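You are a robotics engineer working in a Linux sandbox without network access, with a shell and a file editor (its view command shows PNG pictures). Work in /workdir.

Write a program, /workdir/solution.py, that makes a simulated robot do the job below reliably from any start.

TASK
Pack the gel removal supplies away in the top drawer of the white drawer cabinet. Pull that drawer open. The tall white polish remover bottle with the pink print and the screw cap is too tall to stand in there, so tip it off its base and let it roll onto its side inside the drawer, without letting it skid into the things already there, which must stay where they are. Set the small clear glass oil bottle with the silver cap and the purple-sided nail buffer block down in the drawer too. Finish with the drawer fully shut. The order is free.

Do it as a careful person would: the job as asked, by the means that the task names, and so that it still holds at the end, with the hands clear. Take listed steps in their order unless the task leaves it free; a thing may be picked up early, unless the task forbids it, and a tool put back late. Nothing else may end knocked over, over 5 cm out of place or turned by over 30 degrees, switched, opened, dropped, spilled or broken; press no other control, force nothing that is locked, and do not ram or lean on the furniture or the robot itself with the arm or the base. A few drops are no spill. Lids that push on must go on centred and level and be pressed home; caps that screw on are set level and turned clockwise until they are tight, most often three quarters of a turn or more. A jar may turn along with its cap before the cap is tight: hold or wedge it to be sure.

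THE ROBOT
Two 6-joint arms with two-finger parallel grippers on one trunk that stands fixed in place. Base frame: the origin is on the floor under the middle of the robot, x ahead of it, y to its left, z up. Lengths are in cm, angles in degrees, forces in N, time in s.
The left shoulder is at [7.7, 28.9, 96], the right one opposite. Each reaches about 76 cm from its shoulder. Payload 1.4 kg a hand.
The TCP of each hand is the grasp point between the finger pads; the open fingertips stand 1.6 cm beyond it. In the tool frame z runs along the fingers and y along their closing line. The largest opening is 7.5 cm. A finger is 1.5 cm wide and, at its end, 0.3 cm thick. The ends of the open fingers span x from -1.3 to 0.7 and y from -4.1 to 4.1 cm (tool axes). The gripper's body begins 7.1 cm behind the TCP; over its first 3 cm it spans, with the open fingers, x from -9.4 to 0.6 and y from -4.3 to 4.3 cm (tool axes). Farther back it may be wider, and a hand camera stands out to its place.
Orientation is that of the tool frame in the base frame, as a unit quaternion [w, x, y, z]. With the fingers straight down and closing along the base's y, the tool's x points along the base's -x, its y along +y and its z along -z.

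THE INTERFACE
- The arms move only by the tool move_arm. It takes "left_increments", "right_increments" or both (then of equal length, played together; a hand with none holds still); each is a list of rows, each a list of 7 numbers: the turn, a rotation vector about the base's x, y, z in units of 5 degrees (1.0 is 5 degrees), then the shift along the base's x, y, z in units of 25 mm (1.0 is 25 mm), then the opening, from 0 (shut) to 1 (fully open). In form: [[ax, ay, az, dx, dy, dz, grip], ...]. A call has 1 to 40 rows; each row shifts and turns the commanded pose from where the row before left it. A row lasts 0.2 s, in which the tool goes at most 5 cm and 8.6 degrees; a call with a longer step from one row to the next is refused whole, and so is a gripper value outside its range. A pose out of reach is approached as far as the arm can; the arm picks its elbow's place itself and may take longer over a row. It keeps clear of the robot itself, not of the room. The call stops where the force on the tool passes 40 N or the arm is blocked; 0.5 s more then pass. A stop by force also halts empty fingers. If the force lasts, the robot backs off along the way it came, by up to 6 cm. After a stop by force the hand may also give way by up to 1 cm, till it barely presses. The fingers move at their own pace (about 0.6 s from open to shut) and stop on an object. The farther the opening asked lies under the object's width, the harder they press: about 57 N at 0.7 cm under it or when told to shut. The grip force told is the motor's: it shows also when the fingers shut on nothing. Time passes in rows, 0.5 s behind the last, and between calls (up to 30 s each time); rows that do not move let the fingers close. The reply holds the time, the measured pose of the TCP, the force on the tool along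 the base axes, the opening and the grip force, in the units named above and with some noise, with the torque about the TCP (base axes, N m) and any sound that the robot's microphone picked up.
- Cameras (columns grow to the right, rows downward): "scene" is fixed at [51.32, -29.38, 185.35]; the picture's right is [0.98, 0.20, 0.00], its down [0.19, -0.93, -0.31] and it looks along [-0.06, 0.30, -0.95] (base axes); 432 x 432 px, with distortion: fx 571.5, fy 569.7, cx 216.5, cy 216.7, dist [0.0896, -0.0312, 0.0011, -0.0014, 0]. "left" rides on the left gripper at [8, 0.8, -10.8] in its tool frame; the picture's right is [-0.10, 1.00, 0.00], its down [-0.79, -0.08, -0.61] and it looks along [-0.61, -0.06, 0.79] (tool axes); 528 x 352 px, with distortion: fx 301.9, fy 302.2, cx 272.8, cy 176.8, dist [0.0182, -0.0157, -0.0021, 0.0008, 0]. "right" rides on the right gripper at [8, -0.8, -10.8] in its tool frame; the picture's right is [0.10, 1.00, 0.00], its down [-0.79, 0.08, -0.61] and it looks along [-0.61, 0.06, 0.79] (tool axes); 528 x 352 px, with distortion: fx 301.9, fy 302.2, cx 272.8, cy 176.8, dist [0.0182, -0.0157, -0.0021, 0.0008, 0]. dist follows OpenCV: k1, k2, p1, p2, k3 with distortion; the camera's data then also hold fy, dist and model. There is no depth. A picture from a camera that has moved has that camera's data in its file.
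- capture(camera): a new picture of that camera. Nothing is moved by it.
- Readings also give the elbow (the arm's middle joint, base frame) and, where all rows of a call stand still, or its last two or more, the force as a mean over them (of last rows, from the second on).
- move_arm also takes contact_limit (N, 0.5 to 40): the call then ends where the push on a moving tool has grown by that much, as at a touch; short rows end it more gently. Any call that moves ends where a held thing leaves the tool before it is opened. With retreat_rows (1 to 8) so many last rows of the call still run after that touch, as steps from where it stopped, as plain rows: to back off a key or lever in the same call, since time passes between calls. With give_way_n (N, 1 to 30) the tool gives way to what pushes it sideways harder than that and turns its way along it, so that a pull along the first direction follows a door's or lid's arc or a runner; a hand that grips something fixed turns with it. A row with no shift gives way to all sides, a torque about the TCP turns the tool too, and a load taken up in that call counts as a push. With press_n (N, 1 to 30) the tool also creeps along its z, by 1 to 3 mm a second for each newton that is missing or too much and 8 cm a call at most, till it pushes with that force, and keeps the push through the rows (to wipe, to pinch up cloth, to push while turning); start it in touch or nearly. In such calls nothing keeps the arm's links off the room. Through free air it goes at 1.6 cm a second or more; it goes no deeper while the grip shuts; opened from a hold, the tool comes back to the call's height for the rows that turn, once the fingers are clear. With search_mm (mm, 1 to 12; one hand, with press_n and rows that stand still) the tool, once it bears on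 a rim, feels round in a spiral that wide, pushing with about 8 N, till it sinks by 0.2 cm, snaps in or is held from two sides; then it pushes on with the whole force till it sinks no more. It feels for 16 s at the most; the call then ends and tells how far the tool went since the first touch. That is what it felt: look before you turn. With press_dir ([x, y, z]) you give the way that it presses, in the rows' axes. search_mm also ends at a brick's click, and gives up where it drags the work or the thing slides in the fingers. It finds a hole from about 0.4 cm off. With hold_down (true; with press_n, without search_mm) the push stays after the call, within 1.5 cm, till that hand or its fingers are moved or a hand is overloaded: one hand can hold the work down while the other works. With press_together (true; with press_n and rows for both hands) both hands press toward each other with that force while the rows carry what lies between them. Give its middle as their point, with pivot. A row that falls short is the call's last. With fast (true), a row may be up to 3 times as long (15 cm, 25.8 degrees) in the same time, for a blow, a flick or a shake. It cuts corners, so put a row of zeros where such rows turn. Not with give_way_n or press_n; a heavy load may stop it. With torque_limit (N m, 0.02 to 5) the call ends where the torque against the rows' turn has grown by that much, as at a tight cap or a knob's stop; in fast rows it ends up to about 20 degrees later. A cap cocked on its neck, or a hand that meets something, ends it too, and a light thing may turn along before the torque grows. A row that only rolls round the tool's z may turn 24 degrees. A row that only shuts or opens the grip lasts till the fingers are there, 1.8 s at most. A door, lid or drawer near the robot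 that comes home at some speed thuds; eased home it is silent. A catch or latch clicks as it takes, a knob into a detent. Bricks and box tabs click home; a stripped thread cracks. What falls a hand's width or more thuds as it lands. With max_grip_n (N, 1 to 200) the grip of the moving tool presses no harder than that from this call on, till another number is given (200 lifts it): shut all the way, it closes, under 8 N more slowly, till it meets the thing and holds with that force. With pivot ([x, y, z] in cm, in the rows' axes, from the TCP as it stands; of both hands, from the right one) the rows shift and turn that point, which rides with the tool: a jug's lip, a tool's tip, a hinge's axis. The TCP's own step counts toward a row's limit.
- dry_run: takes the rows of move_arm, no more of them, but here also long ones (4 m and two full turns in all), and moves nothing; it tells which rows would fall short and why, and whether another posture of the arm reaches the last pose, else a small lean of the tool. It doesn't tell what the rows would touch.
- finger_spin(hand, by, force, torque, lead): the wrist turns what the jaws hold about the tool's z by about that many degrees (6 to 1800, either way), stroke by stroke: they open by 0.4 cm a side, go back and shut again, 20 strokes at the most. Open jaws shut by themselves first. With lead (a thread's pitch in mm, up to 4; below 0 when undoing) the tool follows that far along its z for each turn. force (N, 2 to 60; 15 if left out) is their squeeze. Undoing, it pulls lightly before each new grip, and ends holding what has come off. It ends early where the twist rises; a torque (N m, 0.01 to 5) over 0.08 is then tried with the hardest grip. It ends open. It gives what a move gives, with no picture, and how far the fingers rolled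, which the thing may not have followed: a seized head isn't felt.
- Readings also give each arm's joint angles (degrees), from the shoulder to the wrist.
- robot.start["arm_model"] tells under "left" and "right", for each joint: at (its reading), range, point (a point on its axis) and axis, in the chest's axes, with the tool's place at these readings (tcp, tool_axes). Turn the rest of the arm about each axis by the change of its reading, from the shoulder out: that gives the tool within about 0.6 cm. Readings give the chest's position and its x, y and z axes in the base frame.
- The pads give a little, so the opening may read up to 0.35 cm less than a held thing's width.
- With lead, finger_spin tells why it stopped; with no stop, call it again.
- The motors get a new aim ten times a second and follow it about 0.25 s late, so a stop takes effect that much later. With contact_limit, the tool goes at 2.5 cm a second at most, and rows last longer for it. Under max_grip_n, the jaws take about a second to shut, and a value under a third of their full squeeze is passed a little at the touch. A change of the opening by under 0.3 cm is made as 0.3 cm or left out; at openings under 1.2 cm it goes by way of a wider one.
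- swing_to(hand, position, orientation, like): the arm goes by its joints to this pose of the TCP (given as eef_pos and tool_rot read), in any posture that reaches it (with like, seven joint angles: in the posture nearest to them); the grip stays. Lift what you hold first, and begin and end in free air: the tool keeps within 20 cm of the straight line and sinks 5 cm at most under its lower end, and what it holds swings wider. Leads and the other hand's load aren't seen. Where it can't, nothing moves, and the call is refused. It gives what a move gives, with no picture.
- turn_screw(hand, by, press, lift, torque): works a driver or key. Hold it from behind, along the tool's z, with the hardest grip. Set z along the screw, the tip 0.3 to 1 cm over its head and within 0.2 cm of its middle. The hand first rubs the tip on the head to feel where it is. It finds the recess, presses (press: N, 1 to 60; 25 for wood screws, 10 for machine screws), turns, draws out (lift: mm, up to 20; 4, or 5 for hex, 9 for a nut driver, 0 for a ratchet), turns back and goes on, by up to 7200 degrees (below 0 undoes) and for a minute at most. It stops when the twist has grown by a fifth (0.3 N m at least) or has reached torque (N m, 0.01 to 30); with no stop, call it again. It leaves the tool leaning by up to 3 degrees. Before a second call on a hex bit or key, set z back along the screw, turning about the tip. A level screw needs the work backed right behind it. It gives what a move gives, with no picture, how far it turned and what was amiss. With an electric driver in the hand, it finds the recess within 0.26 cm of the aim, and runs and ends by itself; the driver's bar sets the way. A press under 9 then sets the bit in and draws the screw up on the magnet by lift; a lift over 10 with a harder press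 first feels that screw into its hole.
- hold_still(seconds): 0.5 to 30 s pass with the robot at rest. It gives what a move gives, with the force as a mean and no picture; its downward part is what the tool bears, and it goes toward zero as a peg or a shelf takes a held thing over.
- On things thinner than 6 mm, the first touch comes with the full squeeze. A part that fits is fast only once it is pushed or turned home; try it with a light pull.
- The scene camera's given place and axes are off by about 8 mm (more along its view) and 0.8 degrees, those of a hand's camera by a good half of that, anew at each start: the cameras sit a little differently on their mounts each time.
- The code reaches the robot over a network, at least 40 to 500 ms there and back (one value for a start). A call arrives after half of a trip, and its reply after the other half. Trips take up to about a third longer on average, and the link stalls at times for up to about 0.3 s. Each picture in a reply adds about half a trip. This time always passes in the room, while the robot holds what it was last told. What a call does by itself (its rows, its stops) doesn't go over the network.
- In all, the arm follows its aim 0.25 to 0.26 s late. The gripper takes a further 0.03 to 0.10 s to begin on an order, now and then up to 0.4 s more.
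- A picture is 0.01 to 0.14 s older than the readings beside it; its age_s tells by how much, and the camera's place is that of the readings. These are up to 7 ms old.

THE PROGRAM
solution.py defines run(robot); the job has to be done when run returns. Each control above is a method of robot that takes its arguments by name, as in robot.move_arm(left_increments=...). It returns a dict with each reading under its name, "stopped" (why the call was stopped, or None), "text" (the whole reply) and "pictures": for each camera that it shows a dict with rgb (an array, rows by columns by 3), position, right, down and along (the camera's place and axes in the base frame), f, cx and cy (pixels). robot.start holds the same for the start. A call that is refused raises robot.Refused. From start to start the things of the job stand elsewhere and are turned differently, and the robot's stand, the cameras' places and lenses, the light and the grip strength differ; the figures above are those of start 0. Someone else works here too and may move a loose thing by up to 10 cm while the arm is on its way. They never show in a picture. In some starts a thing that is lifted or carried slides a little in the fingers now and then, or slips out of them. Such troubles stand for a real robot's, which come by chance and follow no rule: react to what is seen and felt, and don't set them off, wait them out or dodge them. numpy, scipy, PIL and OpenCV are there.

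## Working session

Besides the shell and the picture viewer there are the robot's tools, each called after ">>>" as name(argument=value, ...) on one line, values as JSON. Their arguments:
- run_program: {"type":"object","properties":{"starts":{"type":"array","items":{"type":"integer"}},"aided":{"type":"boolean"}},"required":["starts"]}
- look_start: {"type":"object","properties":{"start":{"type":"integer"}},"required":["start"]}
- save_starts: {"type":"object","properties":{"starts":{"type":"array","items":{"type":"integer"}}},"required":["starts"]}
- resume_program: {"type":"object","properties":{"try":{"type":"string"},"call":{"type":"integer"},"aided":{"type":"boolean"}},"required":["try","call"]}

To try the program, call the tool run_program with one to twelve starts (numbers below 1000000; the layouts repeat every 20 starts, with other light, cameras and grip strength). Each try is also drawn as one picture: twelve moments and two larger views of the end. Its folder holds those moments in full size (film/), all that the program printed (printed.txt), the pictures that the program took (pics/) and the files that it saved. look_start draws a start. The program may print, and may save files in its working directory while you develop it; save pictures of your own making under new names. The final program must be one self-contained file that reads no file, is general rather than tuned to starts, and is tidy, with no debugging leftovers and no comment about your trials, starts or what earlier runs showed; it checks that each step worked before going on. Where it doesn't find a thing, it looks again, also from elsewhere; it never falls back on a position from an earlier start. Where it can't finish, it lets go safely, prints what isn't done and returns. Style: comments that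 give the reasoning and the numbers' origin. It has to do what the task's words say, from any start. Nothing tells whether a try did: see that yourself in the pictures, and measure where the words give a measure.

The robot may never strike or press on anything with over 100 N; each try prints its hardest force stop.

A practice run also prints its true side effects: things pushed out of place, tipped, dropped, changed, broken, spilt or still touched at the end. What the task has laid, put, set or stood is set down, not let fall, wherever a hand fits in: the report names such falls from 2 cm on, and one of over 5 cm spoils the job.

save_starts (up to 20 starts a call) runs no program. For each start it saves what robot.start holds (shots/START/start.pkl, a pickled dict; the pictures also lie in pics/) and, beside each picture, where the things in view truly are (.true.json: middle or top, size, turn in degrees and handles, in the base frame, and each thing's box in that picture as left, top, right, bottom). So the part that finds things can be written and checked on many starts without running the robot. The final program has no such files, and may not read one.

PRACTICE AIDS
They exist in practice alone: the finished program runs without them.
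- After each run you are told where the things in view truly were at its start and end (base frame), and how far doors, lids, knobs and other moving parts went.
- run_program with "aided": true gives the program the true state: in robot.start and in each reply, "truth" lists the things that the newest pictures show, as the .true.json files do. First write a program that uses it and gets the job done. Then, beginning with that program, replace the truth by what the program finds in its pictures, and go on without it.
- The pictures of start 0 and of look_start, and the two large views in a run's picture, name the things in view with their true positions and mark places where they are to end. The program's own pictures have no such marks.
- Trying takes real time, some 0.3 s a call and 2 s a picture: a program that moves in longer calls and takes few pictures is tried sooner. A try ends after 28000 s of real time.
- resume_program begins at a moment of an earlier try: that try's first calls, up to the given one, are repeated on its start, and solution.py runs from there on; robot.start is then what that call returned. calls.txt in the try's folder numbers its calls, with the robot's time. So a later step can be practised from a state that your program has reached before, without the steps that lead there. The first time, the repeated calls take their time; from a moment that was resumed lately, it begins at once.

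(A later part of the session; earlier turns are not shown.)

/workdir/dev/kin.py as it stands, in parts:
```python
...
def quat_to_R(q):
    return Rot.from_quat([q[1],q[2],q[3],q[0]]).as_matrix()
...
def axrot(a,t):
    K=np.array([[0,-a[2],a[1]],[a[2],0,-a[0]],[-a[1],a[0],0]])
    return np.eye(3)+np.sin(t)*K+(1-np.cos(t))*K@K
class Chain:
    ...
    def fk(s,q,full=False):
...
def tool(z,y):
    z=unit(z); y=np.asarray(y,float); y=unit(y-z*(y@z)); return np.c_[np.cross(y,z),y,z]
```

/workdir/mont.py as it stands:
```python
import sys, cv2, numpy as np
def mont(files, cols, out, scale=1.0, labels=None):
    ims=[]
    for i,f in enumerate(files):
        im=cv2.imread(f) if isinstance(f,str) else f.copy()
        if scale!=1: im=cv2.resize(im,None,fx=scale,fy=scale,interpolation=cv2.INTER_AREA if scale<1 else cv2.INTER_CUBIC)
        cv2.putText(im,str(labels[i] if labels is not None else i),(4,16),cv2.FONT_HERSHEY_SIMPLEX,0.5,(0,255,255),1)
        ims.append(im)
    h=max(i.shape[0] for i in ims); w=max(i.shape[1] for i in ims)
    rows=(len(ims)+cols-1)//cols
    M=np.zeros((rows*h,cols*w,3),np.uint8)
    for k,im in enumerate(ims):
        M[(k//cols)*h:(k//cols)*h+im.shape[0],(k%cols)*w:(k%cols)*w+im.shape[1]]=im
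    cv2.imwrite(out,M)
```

```bash
cd /workdir; ls runs/003_start0 runs/003_start0/pics; grep -v '^left_' runs/003_start0/printed.txt | head -75 | cut -c1-330; grep '^go' runs/003_start0/printed.txt | head -12; cat runs/003_start0/calls.txt | cut -c1-150 | head -8
```

```text
runs/003_start0:
calls.txt
cap_00_right.pkl
cap_01_right.pkl
cap_02_right.pkl
cap_03_scene.pkl
cap_04_right.pkl
cap_05_right.pkl
cap_06_right.pkl
cap_07_scene.pkl
cap_08_right.pkl
cap_09_right.pkl
cap_10_scene.pkl
film
film.png
pics
printed.txt
solution.py

runs/003_start0/pics:
000_left.json
000_left.png
000_right.json
000_right.png
000_scene.json
000_scene.png
002_right.json
002_right.png
006_right.json
006_right.png
008_right.json
008_right.png
009_scene.json
009_scene.png
011_right.json
011_right.png
013_right.json
013_right.png
019_right.json
019_right.png
020_scene.json
020_scene.png
026_right.json
026_right.png
028_right.json
028_right.png
031_scene.json
031_scene.png
<class 'list'> [{'name': 'top drawer', 'centre': [83.5, -18.0, 58.9], 'handles': [[64.0, -18.0, 60.7]], 'moves': 'slides', 'axis': [-1.0, 0.0, 0.0], 'now': 0.0, 'shut_open': [0.0, 41.5]}, {'name': 'polish remover bottle', 'centre': [56.3, 26.4, 82.6], 'size': [4.8, 4.8, 13.3], 'yaw': 173.0, 'tilt': 0, 'foot_top_z'
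go right [ 46.32 -18.    83.38] err [0.17 0.11 0.66] [ 0.27 -0.44 -0.24] F [0.2, 0.1, 3.8] gap 7.5 0.1 stop None t 3.6 []
time_s: 3.6
right_eef_pos: [46.49, -17.89, 84.04]
right_tool_rot: [0.274, -0.65, 0.654, -0.272]
right_contact_force: [0.2, 0.1, 3.8]
right_wrist_torque: [-0.06, 0.09, -0.08]
right_finger_gap: 7.5
right_grasp_force: 0.1
right_joint angles: [29.9, 21.8, 0.0, 131.5, -14.7, 110.8, -67.6]
right_elbow: [16.19, -24.11, 120.49]
right joints allow a turn about the tool's z of: [190.0, -50.0]
chest position: [0.01, -0.01, 95.98]
chest axes: [[1.0, 0.0, 0.0], [0.0, 1.0, 0.0], [0.0, 0.0, 1.0]]
['stopped', 'text', 'time_s', 'left_eef_pos', 'left_tool_rot', 'left_contact_force', 'left_wrist_torque', 'left_finger_gap', 'left_grasp_force', 'left_joint angles', 'left_elbow', 'right_eef_pos', 'right_tool_rot', 'right_contact_force', 'right_wrist_torque', 'right_finger_gap', 'right_grasp_force', 'right_joint angles', 'right_
taken
['stopped', 'text', 'taken', 'truth', 'pictures']
go right [ 46.32 -18.    83.38] err [0.16 0.1  0.66] [ 0.3  -0.41 -0.31] F [0.3, 0.8, 1.4] gap 7.5 0.0 stop None t 5.3 []
time_s: 5.3
right_eef_pos: [46.48, -17.9, 84.04]
right_tool_rot: [0.274, -0.65, 0.655, -0.272]
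right_contact_force: [0.3, 0.8, 1.4]
right_mean force: [-0.1, 1.02, 1.89]
right_wrist_torque: [-0.02, 0.04, -0.03]
right_finger_gap: 7.5
right_grasp_force: 0.0
right_joint angles: [29.9, 21.8, 0.0, 131.5, -14.6, 110.8, -67.6]
right_elbow: [16.19, -24.11, 120.49]
right joints allow a turn about the tool's z of: [190.0, -50.0]
chest position: [0.01, -0.01, 95.98]
chest axes: [[1.0, 0.0, 0.0], [0.0, 1.0, 0.0], [0.0, 0.0, 1.0]]
go right [ 55.51 -18.    69.19] err [0.06 0.07 0.48] [ 0.02  0.18 -0.26] F [-4.6, -1.9, 5.2] gap 7.5 0.1 stop None t 7.2 []
go right [ 60.46 -18.    64.24] err [0.24 0.02 0.85] [ 0.42 -0.95 -0.18] F [-5.5, -2.6, 4.7] gap 3.38 0.1 stop None t 8.7 []
go right [ 64.  -18.   60.7] err [0.26 0.04 0.74] [ 0.38 -0.84 -0.28] F [-6.0, -0.2, 4.0] gap 3.38 0.0 stop None t 11.8 []
time_s: 11.8
right_eef_pos: [64.26, -17.96, 61.44]
right_tool_rot: [0.277, -0.649, 0.654, -0.274]
right_contact_force: [-6.0, -0.2, 4.0]
right_wrist_torque: [0.03, -0.06, -0.01]
right_finger_gap: 3.38
right_grasp_force: 0.0
right_joint angles: [19.5, 85.4, 0.0, 69.9, -19.5, 103.8, -75.7]
right_elbow: [32.71, -20.49, 98.11]
right joints allow a turn about the tool's z of: [200.0, -40.0]
chest position: [0.01, -0.01, 95.98]
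chest axes: [[1.0, 0.0, 0.0], [0.0, 1.0, 0.0], [0.0, 0.0, 1.0]]
go right [ 64.  -18.   60.7] err [0.07 0.03 0.43] [ 2.36 -0.33 -2.09] F [-6.2, -0.2, 4.8] gap 1.12 57.1 stop None t 13.9 []
go right [ 53.  -18.   60.7] err [1.06 0.42 0.4 ] [ 3.9  -2.58 -0.93] F [4.8, 0.4, 0.0] gap 1.12 57.3 stop None t 16.4 []
time_s: 16.4
right_eef_pos: [54.06, -17.58, 61.1]
right_tool_rot: [0.305, -0.632, 0.661, -0.265]
right_contact_force: [4.8, 0.4, 0.0]
right_wrist_torque: [0.38, -0.12, -0.11]
right_finger_gap: 1.12
right_grasp_force: 57.3
right_joint angles: [24.4, 76.4, 0.0, 102.5, -44.4, 105.8, -69.7]
right_elbow: [31.2, -18.61, 102.18]
right joints allow a turn about the tool's z of: [190.0, -40.0]
chest position: [0.01, -0.01, 95.98]
chest axes: [[1.0, 0.0, 0.0], [0.0, 1.0, 0.0], [0.0, 0.0, 1.0]]
go right [ 42.  -18.   60.7] err [1.02 0.41 0.24] [ 3.85 -1.96 -1.04] F [2.9, -2.0, 0.4] gap 1.12 57.5 stop None t 18.7 []
time_s: 18.7
right_eef_pos: [43.02, -17.59, 60.94]
right_tool_rot: [0.301, -0.633, 0.663, -0.262]
right_contact_force: [2.9, -2.0, 0.4]
right_wrist_torque: [0.37, -0.16, -0.06]
right_finger_gap: 1.12
right_grasp_force: 57.5
right_joint angles: [33.1, 74.5, 0.0, 125.5, -62.7, 111.7, -62.9]
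right_elbow: [29.0, -15.0, 103.11]
right joints allow a turn about the tool's z of: [190.0, -50.0]
chest position: [0.02, -0.01, 95.98]
chest axes: [[1.0, 0.0, -0.0001], [0.0, 1.0, 0.0], [0.0001, 0.0, 1.0]]
go right [ 31.  -18.   60.7] err [5.83 0.46 0.19] [ 3.6  -1.16 -1.49] F [4.9, -1.1, 0.6] gap 1.12 56.8 stop None t 20.3 []
time_s: 20.3
go right [ 46.32 -18.    83.38] err [0.17 0.11 0.66] [ 0.27 -0.44 -0.24] F [0.2, 0.1, 3.8] gap 7.5 0.1 stop None t 3.6 []
go right [ 46.32 -18.    83.38] err [0.16 0.1  0.66] [ 0.3  -0.41 -0.31] F [0.3, 0.8, 1.4] gap 7.5 0.0 stop None t 5.3 []
go right [ 55.51 -18.    69.19] err [0.06 0.07 0.48] [ 0.02  0.18 -0.26] F [-4.6, -1.9, 5.2] gap 7.5 0.1 stop None t 7.2 []
go right [ 60.46 -18.    64.24] err [0.24 0.02 0.85] [ 0.42 -0.95 -0.18] F [-5.5, -2.6, 4.7] gap 3.38 0.1 stop None t 8.7 []
go right [ 64.  -18.   60.7] err [0.26 0.04 0.74] [ 0.38 -0.84 -0.28] F [-6.0, -0.2, 4.0] gap 3.38 0.0 stop None t 11.8 []
go right [ 64.  -18.   60.7] err [0.07 0.03 0.43] [ 2.36 -0.33 -2.09] F [-6.2, -0.2, 4.8] gap 1.12 57.1 stop None t 13.9 []
go right [ 53.  -18.   60.7] err [1.06 0.42 0.4 ] [ 3.9  -2.58 -0.93] F [4.8, 0.4, 0.0] gap 1.12 57.3 stop None t 16.4 []
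go right [ 42.  -18.   60.7] err [1.02 0.41 0.24] [ 3.85 -1.96 -1.04] F [2.9, -2.0, 0.4] gap 1.12 57.5 stop None t 18.7 []
go right [ 31.  -18.   60.7] err [5.83 0.46 0.19] [ 3.6  -1.16 -1.49] F [4.9, -1.1, 0.6] gap 1.12 56.8 stop None t 20.3 []
go right [ 31.  -18.   60.7] err [5.95 0.39 0.2 ] [ 3.8  -1.24 -1.76] F [0.8, -0.8, 0.4] gap 3.33 0.0 stop None t 22.3 []
go right [ 27.46 -18.    64.24] err [ 8.76  0.24 -3.38] [ 3.42 -0.62 -1.48] F [1.2, 0.1, -2.5] gap 3.33 0.0 stop None t 23.1 []
go right [ 27.46 -18.    84.24] err [  8.7    0.15 -23.12] [ 3.31 -0.51 -1.43] F [-0.4, -1.4, -2.6] gap 7.5 0.2 stop None t 24.5 []
1 3.6 s move_arm
2 3.8 s capture
3 5.3 s move_arm
4 7.2 s move_arm
5 7.3 s capture
6 8.7 s move_arm
7 8.8 s capture
8 9.1 s capture
```

View /workdir/runs/003_start0/film.png

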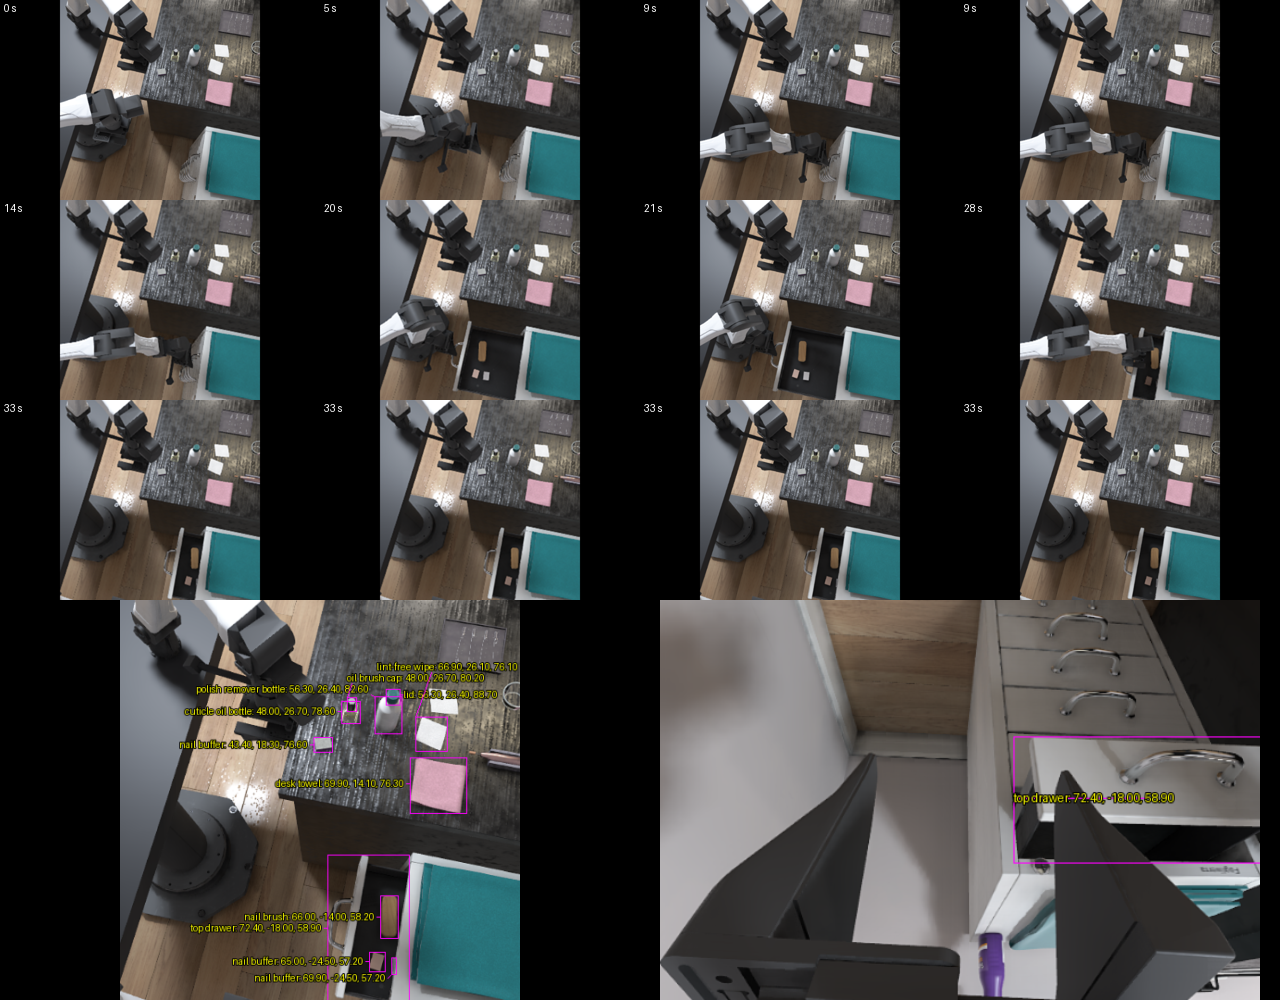

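```bash
cd /workdir; python3 -c "
from mont import mont
R='runs/003_start0/pics/'
mont([R+f for f in ['002_right.png','006_right.png','008_right.png','011_right.png','013_right.png','019_right.png']],3,'view/a.png')
import cv2
im=cv2.imread(R+'020_scene.png');cv2.imwrite('view/b.png',cv2.resize(im[230:,120:400],None,fx=3.5,fy=3.5,interpolation=cv2.INTER_CUBIC))
import pickle
r=pickle.load(open('runs/003_start0/cap_07_scene.pkl','rb'))
for t in r['truth']: print(t)
print(r['taken'])
"
```

```text
{'name': 'top drawer', 'centre': [56.9, -18.0, 58.9], 'handles': [[37.5, -18.0, 60.7]], 'moves': 'slides', 'axis': [-1.0, 0.0, 0.0], 'now': 26.53, 'shut_open': [0.0, 41.5]}
{'name': 'polish remover bottle', 'centre': [56.3, 26.4, 82.6], 'size': [4.8, 4.8, 13.3], 'yaw': 173.0, 'tilt': 0, 'foot_top_z': [76.0, 89.3]}
{'name': 'top drawer inside', 'top': [65.6, -18.0, 56.6], 'size': [28.0, 44.2], 'yaw': -90.0}
{'name': 'cuticle oil bottle', 'centre': [48.0, 26.7, 78.6], 'size': [3.5, 3.5, 5.2], 'yaw': -90.0, 'tilt': 0, 'foot_top_z': [76.0, 81.2]}
{'name': 'nail buffer', 'centre': [43.4, 18.3, 76.6], 'size': [3.6, 2.7, 1.3], 'yaw': -159.0, 'tilt': 0, 'foot_top_z': [76.0, 77.3]}
{'name': 'nail brush', 'centre': [50.6, -14.0, 58.2], 'size': [9.5, 3.6, 3.4], 'yaw': -82.0, 'tilt': 0, 'foot_top_z': [56.5, 59.9]}
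{'name': 'nail buffer', 'centre': [49.6, -24.5, 57.2], 'size': [3.6, 2.6, 1.3], 'yaw': -96.0, 'tilt': 0, 'foot_top_z': [56.5, 57.8]}
{'name': 'nail buffer', 'centre': [54.6, -24.5, 57.2], 'size': [3.6, 2.6, 1.3], 'yaw': -85.0, 'tilt': 0, 'foot_top_z': [56.5, 57.8]}
{'name': 'oil brush cap', 'centre': [48.0, 26.7, 80.2], 'size': [1.7, 1.7, 6.0], 'yaw': -90.0, 'tilt': 0, 'foot_top_z': [77.2, 83.2]}
{'name': 'lid', 'centre': [56.3, 26.4, 88.7], 'size': [2.8, 2.8, 1.8], 'yaw': 173.0, 'tilt': 0, 'foot_top_z': [87.8, 89.6]}
{'name': 'desk towel', 'centre': [69.9, 14.1, 76.3], 'corners': [[75.5, 8.5, 76.3], [75.6, 19.4, 76.3], [64.6, 19.6, 76.1], [64.6, 8.6, 76.1]], 'top_z': 77.8, 'own_corners': [[64.6, 19.6, 76.1], [64.4, 19.1, 76.3], [64.6, 19.0, 76.5], [65.0, 19.4, 76.6]], 'lies_open': 0.28}
{'name': 'lint-free wipe', 'centre': [66.9, 26.1, 76.1], 'corners': [[70.1, 28.4, 76.2], [64.2, 29.9, 76.1], [63.6, 23.9, 76.2], [69.5, 22.4, 76.1]], 'top_z': 76.2, 'own_corners': [[64.2, 29.9, 76.1], [63.6, 23.9, 76.2], [69.5, 22.4, 76.1], [70.1, 28.4, 76.2]], 'lies_open': 1.0}
```

View /workdir/view/a.png

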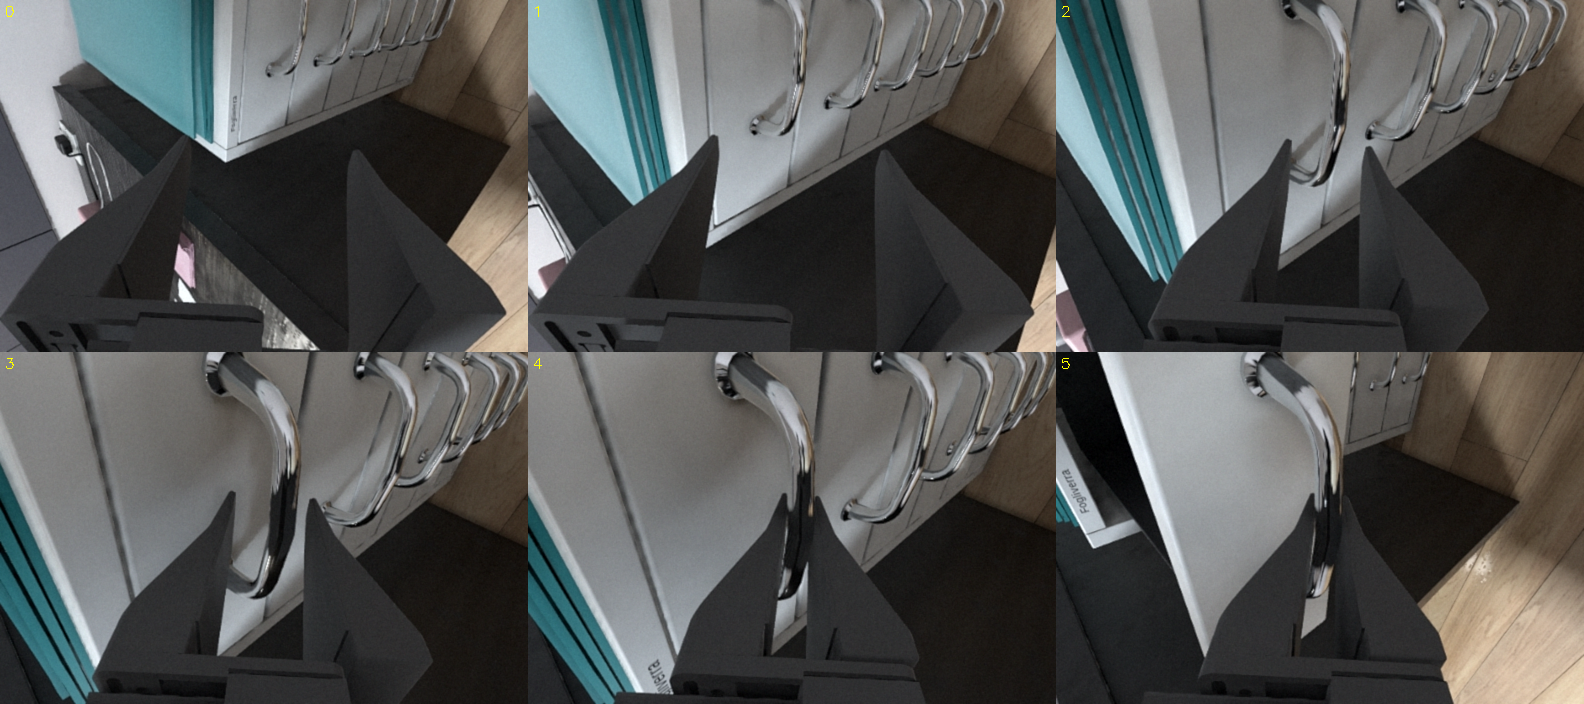

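View /workdir/view/b.png

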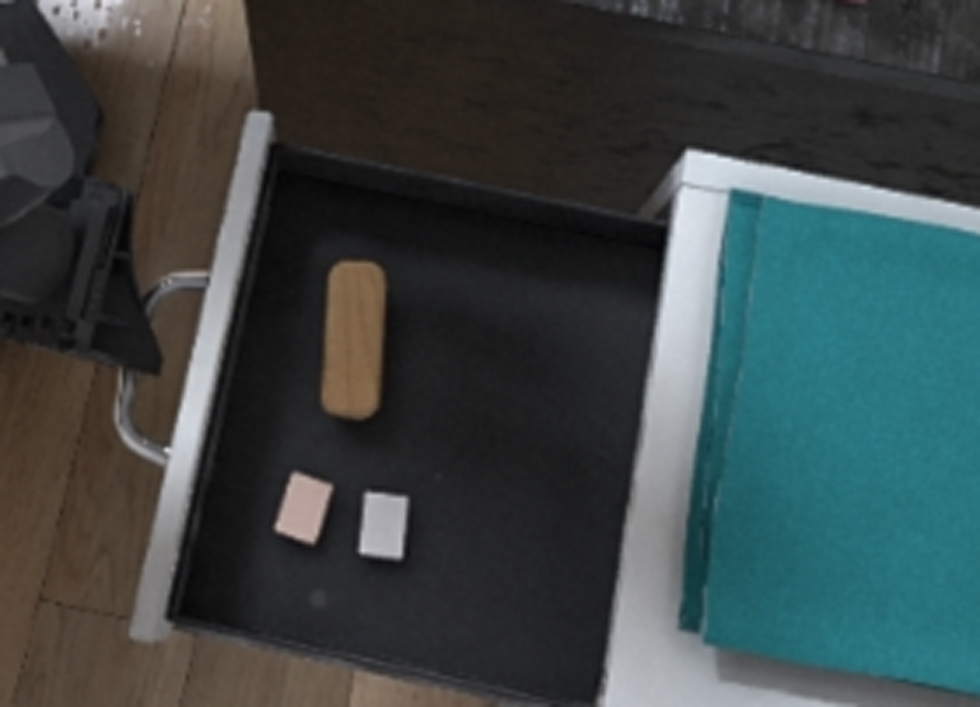

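```bash
cd /workdir
cat > dev/t2.py <<'E'
import pickle,sys; sys.path.insert(0,'dev')
from kin import *
np.set_printoptions(precision=3,suppress=True)
for s in [0,5,15]:
  d=pickle.load(open(f'shots/{s}/start.pkl','rb'))
  for h in ['left','right']:
    c=Chain(d,h)
    p,R,P,A=c.fk([0,0,90,0,90,0],True); print(h,p,R.round(3).tolist(),P.round(2).tolist())
E
python3 dev/t2.py
cat > dev/mot.py <<'E'
import time, pickle
np.set_printoptions(precision=2,suppress=True,linewidth=150)
class Bot:
    def __init__(s,robot):
        s.r=robot; s.last=robot.start; s.grip={'left':1.0,'right':1.0}; s.n=0
    def pose(s,h):
        return np.array(s.last[h+'_eef_pos'],float),quat_to_R(s.last[h+'_tool_rot'])
    def go(s,h,p=None,R=None,grip=None,step=3.0,turn=7.0,wait=0,fix=0,**kw):
        p0,R0=s.pose(h)
        p=p0 if p is None else np.asarray(p,float); R=R0 if R is None else R
        if grip is not None: s.grip[h]=grip
        rv=np.degrees(Rot.from_matrix(R@R0.T).as_rotvec()); d=p-p0
        n=max(1,int(np.ceil(max(np.linalg.norm(d)/step,np.linalg.norm(rv)/turn))))
        rows=[[*map(float,rv/n/5),*map(float,d/n/2.5),s.grip[h]]]*n+[[0,0,0,0,0,0,s.grip[h]]]*wait
        while rows:
            s.last=s.r.move_arm(**{h+'_increments':rows[:40]},**kw); rows=rows[40:]
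            if s.last['stopped']: break
        pm,Rm=s.pose(h)
        print('go',h,p,'err',pm-p,np.degrees(Rot.from_matrix(Rm@R.T).as_rotvec()),'F',s.last[h+'_contact_force'],'gap',s.last[h+'_finger_gap'],s.last[h+'_grasp_force'],'stop',s.last['stopped'],'t',s.last['time_s'],[l for l in s.last['text'].split('\n') if 'reach' in l or 'sound' in l or 'heard' in l])
        if fix: s.go(h,p,R,fix=fix-1)
        return s.last
    def snap(s,cam,tag=''):
        r=s.r.capture(camera=cam)
        r={**s.last,**r}
        pickle.dump(r,open(f'cap_{s.n:02d}_{cam}{tag}.pkl','wb')); s.n+=1
        return r
def truth(r,name):
    return next((t for t in r.get('truth',[]) if t['name']==name),None)
def lean(tilt,az,roll=0):
    t=np.radians(tilt);a=np.radians(az)
    R=tool([np.sin(t)*np.cos(a),np.sin(t)*np.sin(a),-np.cos(t)],[-np.sin(a),np.cos(a),0])
    return R@axrot([0,0,1],np.radians(roll))
E
cat > dev/e2.py <<'E'
def run(robot):
    b=Bot(robot)
    H=np.array(truth(robot.start,'top drawer')['handles'][0])
    y=H[1]
    for p,R in [([35,y,92],lean(5,0)),([45,y,82],lean(5,0)),([45,y,75],lean(25,0)),([48,y,72],lean(45,0)),([45,y-12,78],lean(25,20)),([42,y+6,80],lean(25,-15)),([42,y,80],lean(25,0,30)),([42,y,80],lean(25,0,-30))]:
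        b.go('right',p,R);b.snap('right')
    R=lean(38,0,-90); print(R)
    if R[2,1]>0: R=lean(38,0,90)
    z=R[:,2]
    b.go('right',H-z*12,R);b.snap('right')
    b.go('right',H-z*5,R,grip=0.45,fix=1);b.snap('right')
    b.go('right',H+z*0.3,R,step=1);b.snap('right')
    b.go('right',grip=0,wait=4,max_grip_n=30);b.snap('right')
    for x,t in [(10,34),(20,25),(28,18),(33,15),(38,12)]:
        R2=axrot([0,1,0],np.radians(38-t))@R
        b.go('right',H-[x,0,0],R2,step=1.5);print(truth(b.snap('scene'),'top drawer'))
    b.snap('right')
    b.go('right',grip=0.45,wait=3)
    p,R=b.pose('right')
    b.go('right',p+[0,0,5])
    b.go('right',p+[3,0,18],grip=1)
    for p,R in [([42,y,80],lean(0,0)),([48,y,78],lean(0,0)),([50,y,72],lean(15,0)),([48,y,88],lean(-15,0))]:
        b.go('right',p,R);b.snap('right')
    b.go('right',[35,-40,95],lean(0,0));b.snap('scene')
    for p,R in [([42,25,100],lean(0,0)),([45,25,95],lean(-20,0)),([45,25,100],lean(-10,0)),([40,15,95],lean(10,-40)),([45,0,85],lean(30,-45))]:
        b.go('left',p,R);b.snap('left')
    b.go('left',[35,25,100],lean(0,0))
    b.go('right',[40,-15,105],lean(0,0))
    b.go('left',[40,15,105],lean(60,-90));b.snap('left')
    b.go('right',[40,-15,105],lean(0,0,60));b.snap('left');b.snap('scene')
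E
cat dev/kin.py dev/mot.py dev/e2.py > solution.py
```

```text
left [ 56.541  29.99  123.979] [[-0.0, 0.0, 1.0], [-0.0, 1.0, -0.0], [-1.0, -0.0, -0.0]] [[6.01, 29.99, 91.89], [8.01, 29.99, 95.98], [8.01, 29.99, 122.38], [32.51, 29.99, 128.38], [39.91, 29.99, 132.33], [43.44, 30.0, 128.38]]
right [ 56.543 -30.013 123.974] [[-0.0, 0.0, 1.0], [-0.0, 1.0, -0.0], [-1.0, -0.0, -0.0]] [[6.01, -30.01, 91.89], [8.01, -30.01, 95.98], [8.02, -30.01, 122.38], [32.51, -30.01, 128.38], [39.91, -30.01, 132.33], [43.44, -30.01, 128.38]]
left [ 56.517  29.972 124.01 ] [[-0.0, -0.0, 1.0], [0.0, 1.0, 0.0], [-1.0, 0.0, -0.0]] [[5.99, 29.97, 91.92], [7.99, 29.97, 96.01], [7.99, 29.97, 122.41], [32.49, 29.97, 128.41], [39.89, 29.97, 132.36], [43.42, 29.97, 128.42]]
right [ 56.516 -30.03  124.008] [[-0.0, -0.0, 1.0], [-0.0, 1.0, 0.0], [-1.0, -0.0, -0.0]] [[5.99, -30.03, 91.92], [7.99, -30.03, 96.01], [7.99, -30.03, 122.42], [32.49, -30.03, 128.41], [39.89, -30.03, 132.36], [43.42, -30.03, 128.41]]
left [ 56.534  30.013 123.997] [[0.0, 0.0, 1.0], [-0.0, 1.0, -0.0], [-1.0, -0.0, 0.0]] [[6.0, 30.02, 91.9], [8.0, 30.02, 95.99], [8.0, 30.02, 122.39], [32.5, 30.02, 128.39], [39.9, 30.02, 132.35], [43.43, 30.02, 128.4]]
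right [ 56.53  -29.988 123.984] [[0.0, 0.0, 1.0], [0.0, 1.0, -0.0], [-1.0, 0.0, 0.0]] [[6.0, -29.98, 91.9], [8.0, -29.97, 95.99], [8.0, -29.98, 122.39], [32.5, -29.98, 128.39], [39.9, -29.98, 132.34], [43.43, -29.98, 128.39]]
```

>>> run_program(starts=[0], aided=true)

```text
start 0: the program ran to its end; ended at 71 s after 66 calls; force stops 0; side effects: none; picture: runs/004_start0/film.png
truly, at the start (base frame, cm): top drawer middle [83.5, -18.0, 58.9], slid to 0.0 (shut 0.0, open 41.5); polish remover bottle middle [56.3, 26.4, 82.6], turned 173.0 degrees; cuticle oil bottle middle [48.0, 26.7, 78.6], turned -90.0 degrees; nail buffer middle [43.4, 18.3, 76.6], turned -159.0 degrees; oil brush cap middle [48.0, 26.7, 80.2], turned -90.0 degrees; lid middle [56.3, 26.4, 88.7], turned 173.0 degrees; desk towel middle [69.9, 14.1, 76.3], its own corners [[64.6, 19.6, 76.1], [64.4, 19.1, 76.3], [64.6, 19.0, 76.5], [65.0, 19.4, 76.6]], 28% lying open; lint-free wipe middle [66.9, 26.1, 76.1], its own corners [[64.2, 29.9, 76.1], [63.6, 23.9, 76.2], [69.5, 22.4, 76.1], [70.1, 28.4, 76.2]], 100% lying open
truly, at the end (base frame, cm): top drawer middle [46.2, -18.0, 58.9], slid to 37.27 (shut 0.0, open 41.5); polish remover bottle middle [56.3, 26.4, 82.6], turned 173.0 degrees; top drawer inside top [54.8, -18.0, 56.6], turned -90.0 degrees; cuticle oil bottle middle [48.0, 26.7, 78.6], turned -90.0 degrees; nail buffer middle [43.4, 18.3, 76.6], turned -159.0 degrees; lid middle [56.3, 26.4, 88.7], turned 173.0 degrees; oil brush cap middle [48.0, 26.7, 80.2], turned -90.0 degrees; lint-free wipe middle [66.9, 26.1, 76.1], its own corners [[64.2, 29.9, 76.1], [63.6, 23.9, 76.2], [69.5, 22.4, 76.1], [70.1, 28.4, 76.2]], 100% lying open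; desk towel middle [69.9, 14.1, 76.3], its own corners [[64.6, 19.6, 76.1], [64.4, 19.1, 76.3], [64.6, 19.0, 76.5], [65.0, 19.4, 76.6]], 28% lying open; nail brush middle [39.8, -14.0, 58.2], turned -82.0 degrees; nail buffer middle [38.8, -24.5, 57.2], turned -96.0 degrees; nail buffer middle [43.8, -24.5, 57.2], turned -85.0 degrees
truly, parts that move: top drawer slides from 0 (shut) to 415 (open) mm: 0 at the start, 0 to 372.7 on the way, 372.7 at the end; second drawer slides from 0 (shut) to 415 (open) mm: 0 at the start, 0 to 0 on the way, 0 at the end; third drawer slides from 0 (shut) to 415 (open) mm: 0 at the start, 0 to 0 on the way, 0 at the end; fourth drawer slides from 0 (shut) to 415 (open) mm: 0 at the start, 0 to 0 on the way, 0 at the end; sanding bit turns from 0 (shut) to 360 (open) degrees: 0 at the start, 0 to 0 on the way, 0 at the end
p 7.46 0.1 stop None t 44.1 []
go right [ 48. -18.  78.] err [0.19 0.01 0.14] [-0.34 -0.34 -0.57] F [-10.1, -1.9, 0.6] gap 7.46 0.0 stop None t 45.6 []
go right [ 50. -18.  72.] err [-0.49 -0.06 -1.04] [ 0.71  1.9  -0.14] F [3.4, 0.5, -1.4] gap 7.46 0.0 stop None t 47.1 []
go right [ 48. -18.  88.] err [ 1.09  0.23 -3.22] [-0.01 -9.16 -0.11] F [-13.8, -1.9, -2.7] gap 7.46 0.0 stop None t 49.0 ['right hand out of reach, approached as far as the arm can: row 5 (row 5: joint 4 at its end (1 is at the shoulder); short by 0.9 cm and 2.0 degrees)']
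go right [ 35. -40.  95.] err [-0.27 -0.25  0.07] [ 0.34  1.83 -0.23] F [5.7, -0.6, 0.7] gap 7.46 0.0 stop None t 52.0 []
go left [ 42.  25. 100.] err [-0.69 -0.74 -0.04] [ 0.46 -0.8   0.23] F [-7.8, 1.0, -3.8] gap 7.5 0.1 stop None t 54.0 ['left hand out of reach, approached as far as the arm can: row 6 (row 6: joint 4 at its end (1 is at the shoulder); short by 1.0 cm and 0.0 degrees)']
go left [45. 25. 95.] err [-3.66 -0.76  4.94] [  0.49 -20.8    0.15] F [-5.3, 0.0, -2.5] gap 7.5 0.0 stop None t 55.1 ['left hand out of reach, approached as far as the arm can: row 1 (row 1: joint 4 at its end (1 is at the shoulder); short by 1.9 cm and 7.0 degrees)']
go left [ 45.  25. 100.] err [-3.63 -0.86 -0.31] [  0.03 -10.34   0.34] F [-5.4, 0.2, -1.9] gap 7.5 0.1 stop None t 56.2 ['left hand out of reach, approached as far as the arm can: row 1 (row 1: joint 4 at its end (1 is at the shoulder); short by 1.9 cm and 5.0 degrees)']
go left [40. 15. 95.] err [ 0.06  0.19 -0.44] [0.72 1.08 0.25] F [7.7, -2.5, 1.9] gap 7.5 0.0 stop None t 58.4 []
go left [45.  0. 85.] err [0.36 0.03 0.97] [-0.59 -1.47 -0.55] F [2.7, -1.2, 2.0] gap 7.5 0.1 stop None t 60.8 []
go left [ 35.  25. 100.] err [-0.32 -0.11 -1.08] [-0.23  1.49  0.  ] F [-1.6, 0.1, -2.9] gap 7.5 0.0 stop None t 63.9 []
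go right [ 40. -15. 105.] err [-2.49 -8.92 -3.66] [0.23 0.11 0.8 ] F [-9.3, -2.6, -5.5] gap 7.46 0.1 stop None t 66.0 ['right hand out of reach, approached as far as the arm can: row 7 (row 7: joint 4 at its end (1 is at the shoulder); short by 1.5 cm and 0.0 degrees)']
go left [ 40.  15. 105.] err [-0.25 -0.07  0.36] [-0.57  0.05  0.25] F [-5.6, -2.8, -3.9] gap 7.5 0.0 stop None t 69.7 []
go right [ 40. -15. 105.] err [-2.43 -8.58 -3.61] [ 0.27 -0.02 57.36] F [-5.1, -1.7, -4.4] gap 7.46 0.0 stop None t 70.7 ['right hand out of reach, approached as far as the arm can: row 1 (row 1: joint 4 at its end (1 is at the shoulder); short by 0.6 cm and 3.0 degrees)']
```

```bash
cd /workdir; grep -v '^{' runs/004_start0/printed.txt | head -32 | cut -c1-200; grep '^{' runs/004_start0/printed.txt | cut -c40-170; cat > caps.py <<'E'
import glob,pickle,sys,cv2,os
from mont import mont
def load(run):
    out=[]
    for f in sorted(glob.glob(f'/workdir/runs/{run}*/cap_*.pkl')):
        r=pickle.load(open(f,'rb')); r['file']=f; r['pic']=list(r['pictures'].values())[0]; r['cam']=list(r['pictures'])[0]; out.append(r)
    return out
if __name__=='__main__':
    C=load(sys.argv[1]); idx=eval(sys.argv[2]); cols=int(sys.argv[3]) if len(sys.argv)>3 else 3
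    mont([C[i]['pic']['rgb'][...,::-1].copy() for i in idx],cols,'view/a.png',labels=list(idx),scale=float(sys.argv[4]) if len(sys.argv)>4 else 1)
E
python3 caps.py 004 'list(range(9))'; cp view/a.png view/b.png; python3 caps.py 004 'list(range(18,30))'
```

```text
go right [ 35. -18.  92.] err [0.07 0.21 0.28] [ 0.47 -0.16 -0.21] F [3.3, 0.7, 2.1] gap 7.5 0.1 stop None t 1.4 []
go right [ 45. -18.  82.] err [-0.31 -0.09 -0.01] [-0.22  0.07 -0.24] F [-7.9, -1.1, 0.3] gap 7.5 0.0 stop None t 3.3 []
go right [ 45. -18.  75.] err [ 0.23 -0.18 -0.79] [-0.25  1.1   0.06] F [2.6, 0.9, -2.1] gap 7.5 0.1 stop None t 4.8 []
go right [ 48. -18.  72.] err [0.33 0.08 1.04] [ 0.6  -1.16 -0.25] F [-0.4, 0.2, 4.6] gap 7.5 0.1 stop None t 6.5 []
go right [ 45. -30.  78.] err [-0.69 -0.22 -1.05] [-0.71  0.59  0.29] F [-2.0, 0.4, -3.7] gap 7.5 0.0 stop None t 8.5 []
go right [ 42. -12.  80.] err [0.32 0.14 0.8 ] [ 0.   -0.5   0.89] F [-4.1, -4.1, 1.5] gap 7.5 0.1 stop None t 10.8 []
go right [ 42. -18.  80.] err [-0.02  0.14 -0.52] [-1.13  0.47 -0.37] F [2.9, 1.2, -2.1] gap 7.5 0.0 stop None t 12.3 []
go right [ 42. -18.  80.] err [ 0.12 -0.26  0.42] [ 1.44  0.11 -0.61] F [-4.0, -2.7, 0.9] gap 7.5 0.0 stop None t 15.0 []
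[[-0.   -0.79  0.62]
 [-1.    0.    0.  ]
 [-0.   -0.62 -0.79]]
go right [ 56.61 -18.    70.16] err [-0.26  0.13  0.19] [-0.56 -0.05 -0.11] F [-4.7, -1.7, 4.4] gap 7.5 0.1 stop None t 17.7 []
go right [ 60.92 -18.    64.64] err [0.51 0.07 0.33] [ 0.13 -1.    0.13] F [-8.6, -2.8, 5.0] gap 3.38 0.1 stop None t 19.2 []
go right [ 60.92 -18.    64.64] err [0.19 0.06 0.15] [-0.21  0.05  0.1 ] F [-0.3, 0.1, 1.1] gap 3.38 0.1 stop None t 20.1 []
go right [ 64.18 -18.    60.46] err [-0.35  0.   -0.11] [-0.1   0.05 -0.21] F [-7.0, -1.8, 4.1] gap 3.38 0.1 stop None t 22.1 []
go right [ 63.83 -18.    60.35] err [0.46 0.1  0.36] [ 1.68 -1.31 -1.65] F [-3.7, 0.1, 4.2] gap 1.16 26.9 stop None t 25.0 []
go right [ 54.  -18.   60.7] err [1.56 0.42 0.01] [ 3.47 -2.87 -0.55] F [8.2, 1.6, -1.8] gap 1.16 28.6 stop None t 27.4 []
go right [ 44.  -18.   60.7] err [ 0.75  0.47 -0.16] [ 0.72 -1.5  -1.  ] F [4.8, -0.2, -0.5] gap 1.22 32.1 stop None t 29.8 []
go right [ 36.  -18.   60.7] err [ 0.15  0.33 -0.25] [-0.02 -0.31  0.65] F [4.3, -0.5, 0.7] gap 1.29 30.5 stop None t 32.4 []
go right [ 31.  -18.   60.7] err [-0.05  0.39 -0.25] [ 0.02 -0.19  0.49] F [2.0, 0.0, -0.6] gap 1.29 31.0 stop None t 34.1 []
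go right [ 26.  -18.   60.7] err [ 0.16  0.43 -0.24] [ 0.59 -0.18  0.55] F [4.0, 1.1, -1.2] gap 1.29 30.8 stop None t 35.8 []
go right [ 26.16 -17.57  60.46] err [-1.07 -0.95  0.  ] [-2.35  2.98  2.78] F [3.9, -0.6, -1.6] gap 3.42 1.2 stop None t 38.0 []
go right [ 25.09 -18.52  65.46] err [-0.39 -0.34 -3.79] [-0.74  0.8   0.75] F [2.7, -0.6, -5.0] gap 3.42 1.2 stop None t 38.8 ["right hand out of reach, approached as far as the arm can: row 1 (row 1:
go right [ 28.09 -18.52  78.46] err [-1.85 -1.23 -0.27] [-2.5   3.4   0.25] F [-0.9, 0.1, -4.2] gap 7.46 0.0 stop None t 40.7 []
go right [ 42. -18.  80.] err [0.32 0.26 0.75] [-0.46 -1.03  0.57] F [-5.2, -0.9, -1.3] gap 7.46 0.1 stop None t 44.1 []
go right [ 48. -18.  78.] err [0.19 0.01 0.14] [-0.34 -0.34 -0.57] F [-10.1, -1.9, 0.6] gap 7.46 0.0 stop None t 45.6 []
go right [ 50. -18.  72.] err [-0.49 -0.06 -1.04] [ 0.71  1.9  -0.14] F [3.4, 0.5, -1.4] gap 7.46 0.0 stop None t 47.1 []
go right [ 48. -18.  88.] err [ 1.09  0.23 -3.22] [-0.01 -9.16 -0.11] F [-13.8, -1.9, -2.7] gap 7.46 0.0 stop None t 49.0 ['right hand out of reach, approached as far as the arm can: row 5 (row 5: joi
go right [ 35. -40.  95.] err [-0.27 -0.25  0.07] [ 0.34  1.83 -0.23] F [5.7, -0.6, 0.7] gap 7.46 0.0 stop None t 52.0 []
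go left [ 42.  25. 100.] err [-0.69 -0.74 -0.04] [ 0.46 -0.8   0.23] F [-7.8, 1.0, -3.8] gap 7.5 0.1 stop None t 54.0 ['left hand out of reach, approached as far as the arm can: row 6 (row 6: joint 4 
go left [45. 25. 95.] err [-3.66 -0.76  4.94] [  0.49 -20.8    0.15] F [-5.3, 0.0, -2.5] gap 7.5 0.0 stop None t 55.1 ['left hand out of reach, approached as far as the arm can: row 1 (row 1: joint 4 
go left [ 45.  25. 100.] err [-3.63 -0.86 -0.31] [  0.03 -10.34   0.34] F [-5.4, 0.2, -1.9] gap 7.5 0.1 stop None t 56.2 ['left hand out of reach, approached as far as the arm can: row 1 (row 1: joint
 -18.0, 58.9], 'handles': [[55.4, -18.0, 60.7]], 'moves': 'slides', 'axis': [-1.0, 0.0, 0.0], 'now': 8.6, 'shut_open': [0.0, 41.5]}
 -18.0, 58.9], 'handles': [[45.0, -18.0, 60.7]], 'moves': 'slides', 'axis': [-1.0, 0.0, 0.0], 'now': 19.03, 'shut_open': [0.0, 41.5
 -18.0, 58.9], 'handles': [[36.8, -18.0, 60.7]], 'moves': 'slides', 'axis': [-1.0, 0.0, 0.0], 'now': 27.2, 'shut_open': [0.0, 41.5]
 -18.0, 58.9], 'handles': [[31.7, -18.0, 60.7]], 'moves': 'slides', 'axis': [-1.0, 0.0, 0.0], 'now': 32.28, 'shut_open': [0.0, 41.5
 -18.0, 58.9], 'handles': [[27.1, -18.0, 60.7]], 'moves': 'slides', 'axis': [-1.0, 0.0, 0.0], 'now': 36.92, 'shut_open': [0.0, 41.5
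```

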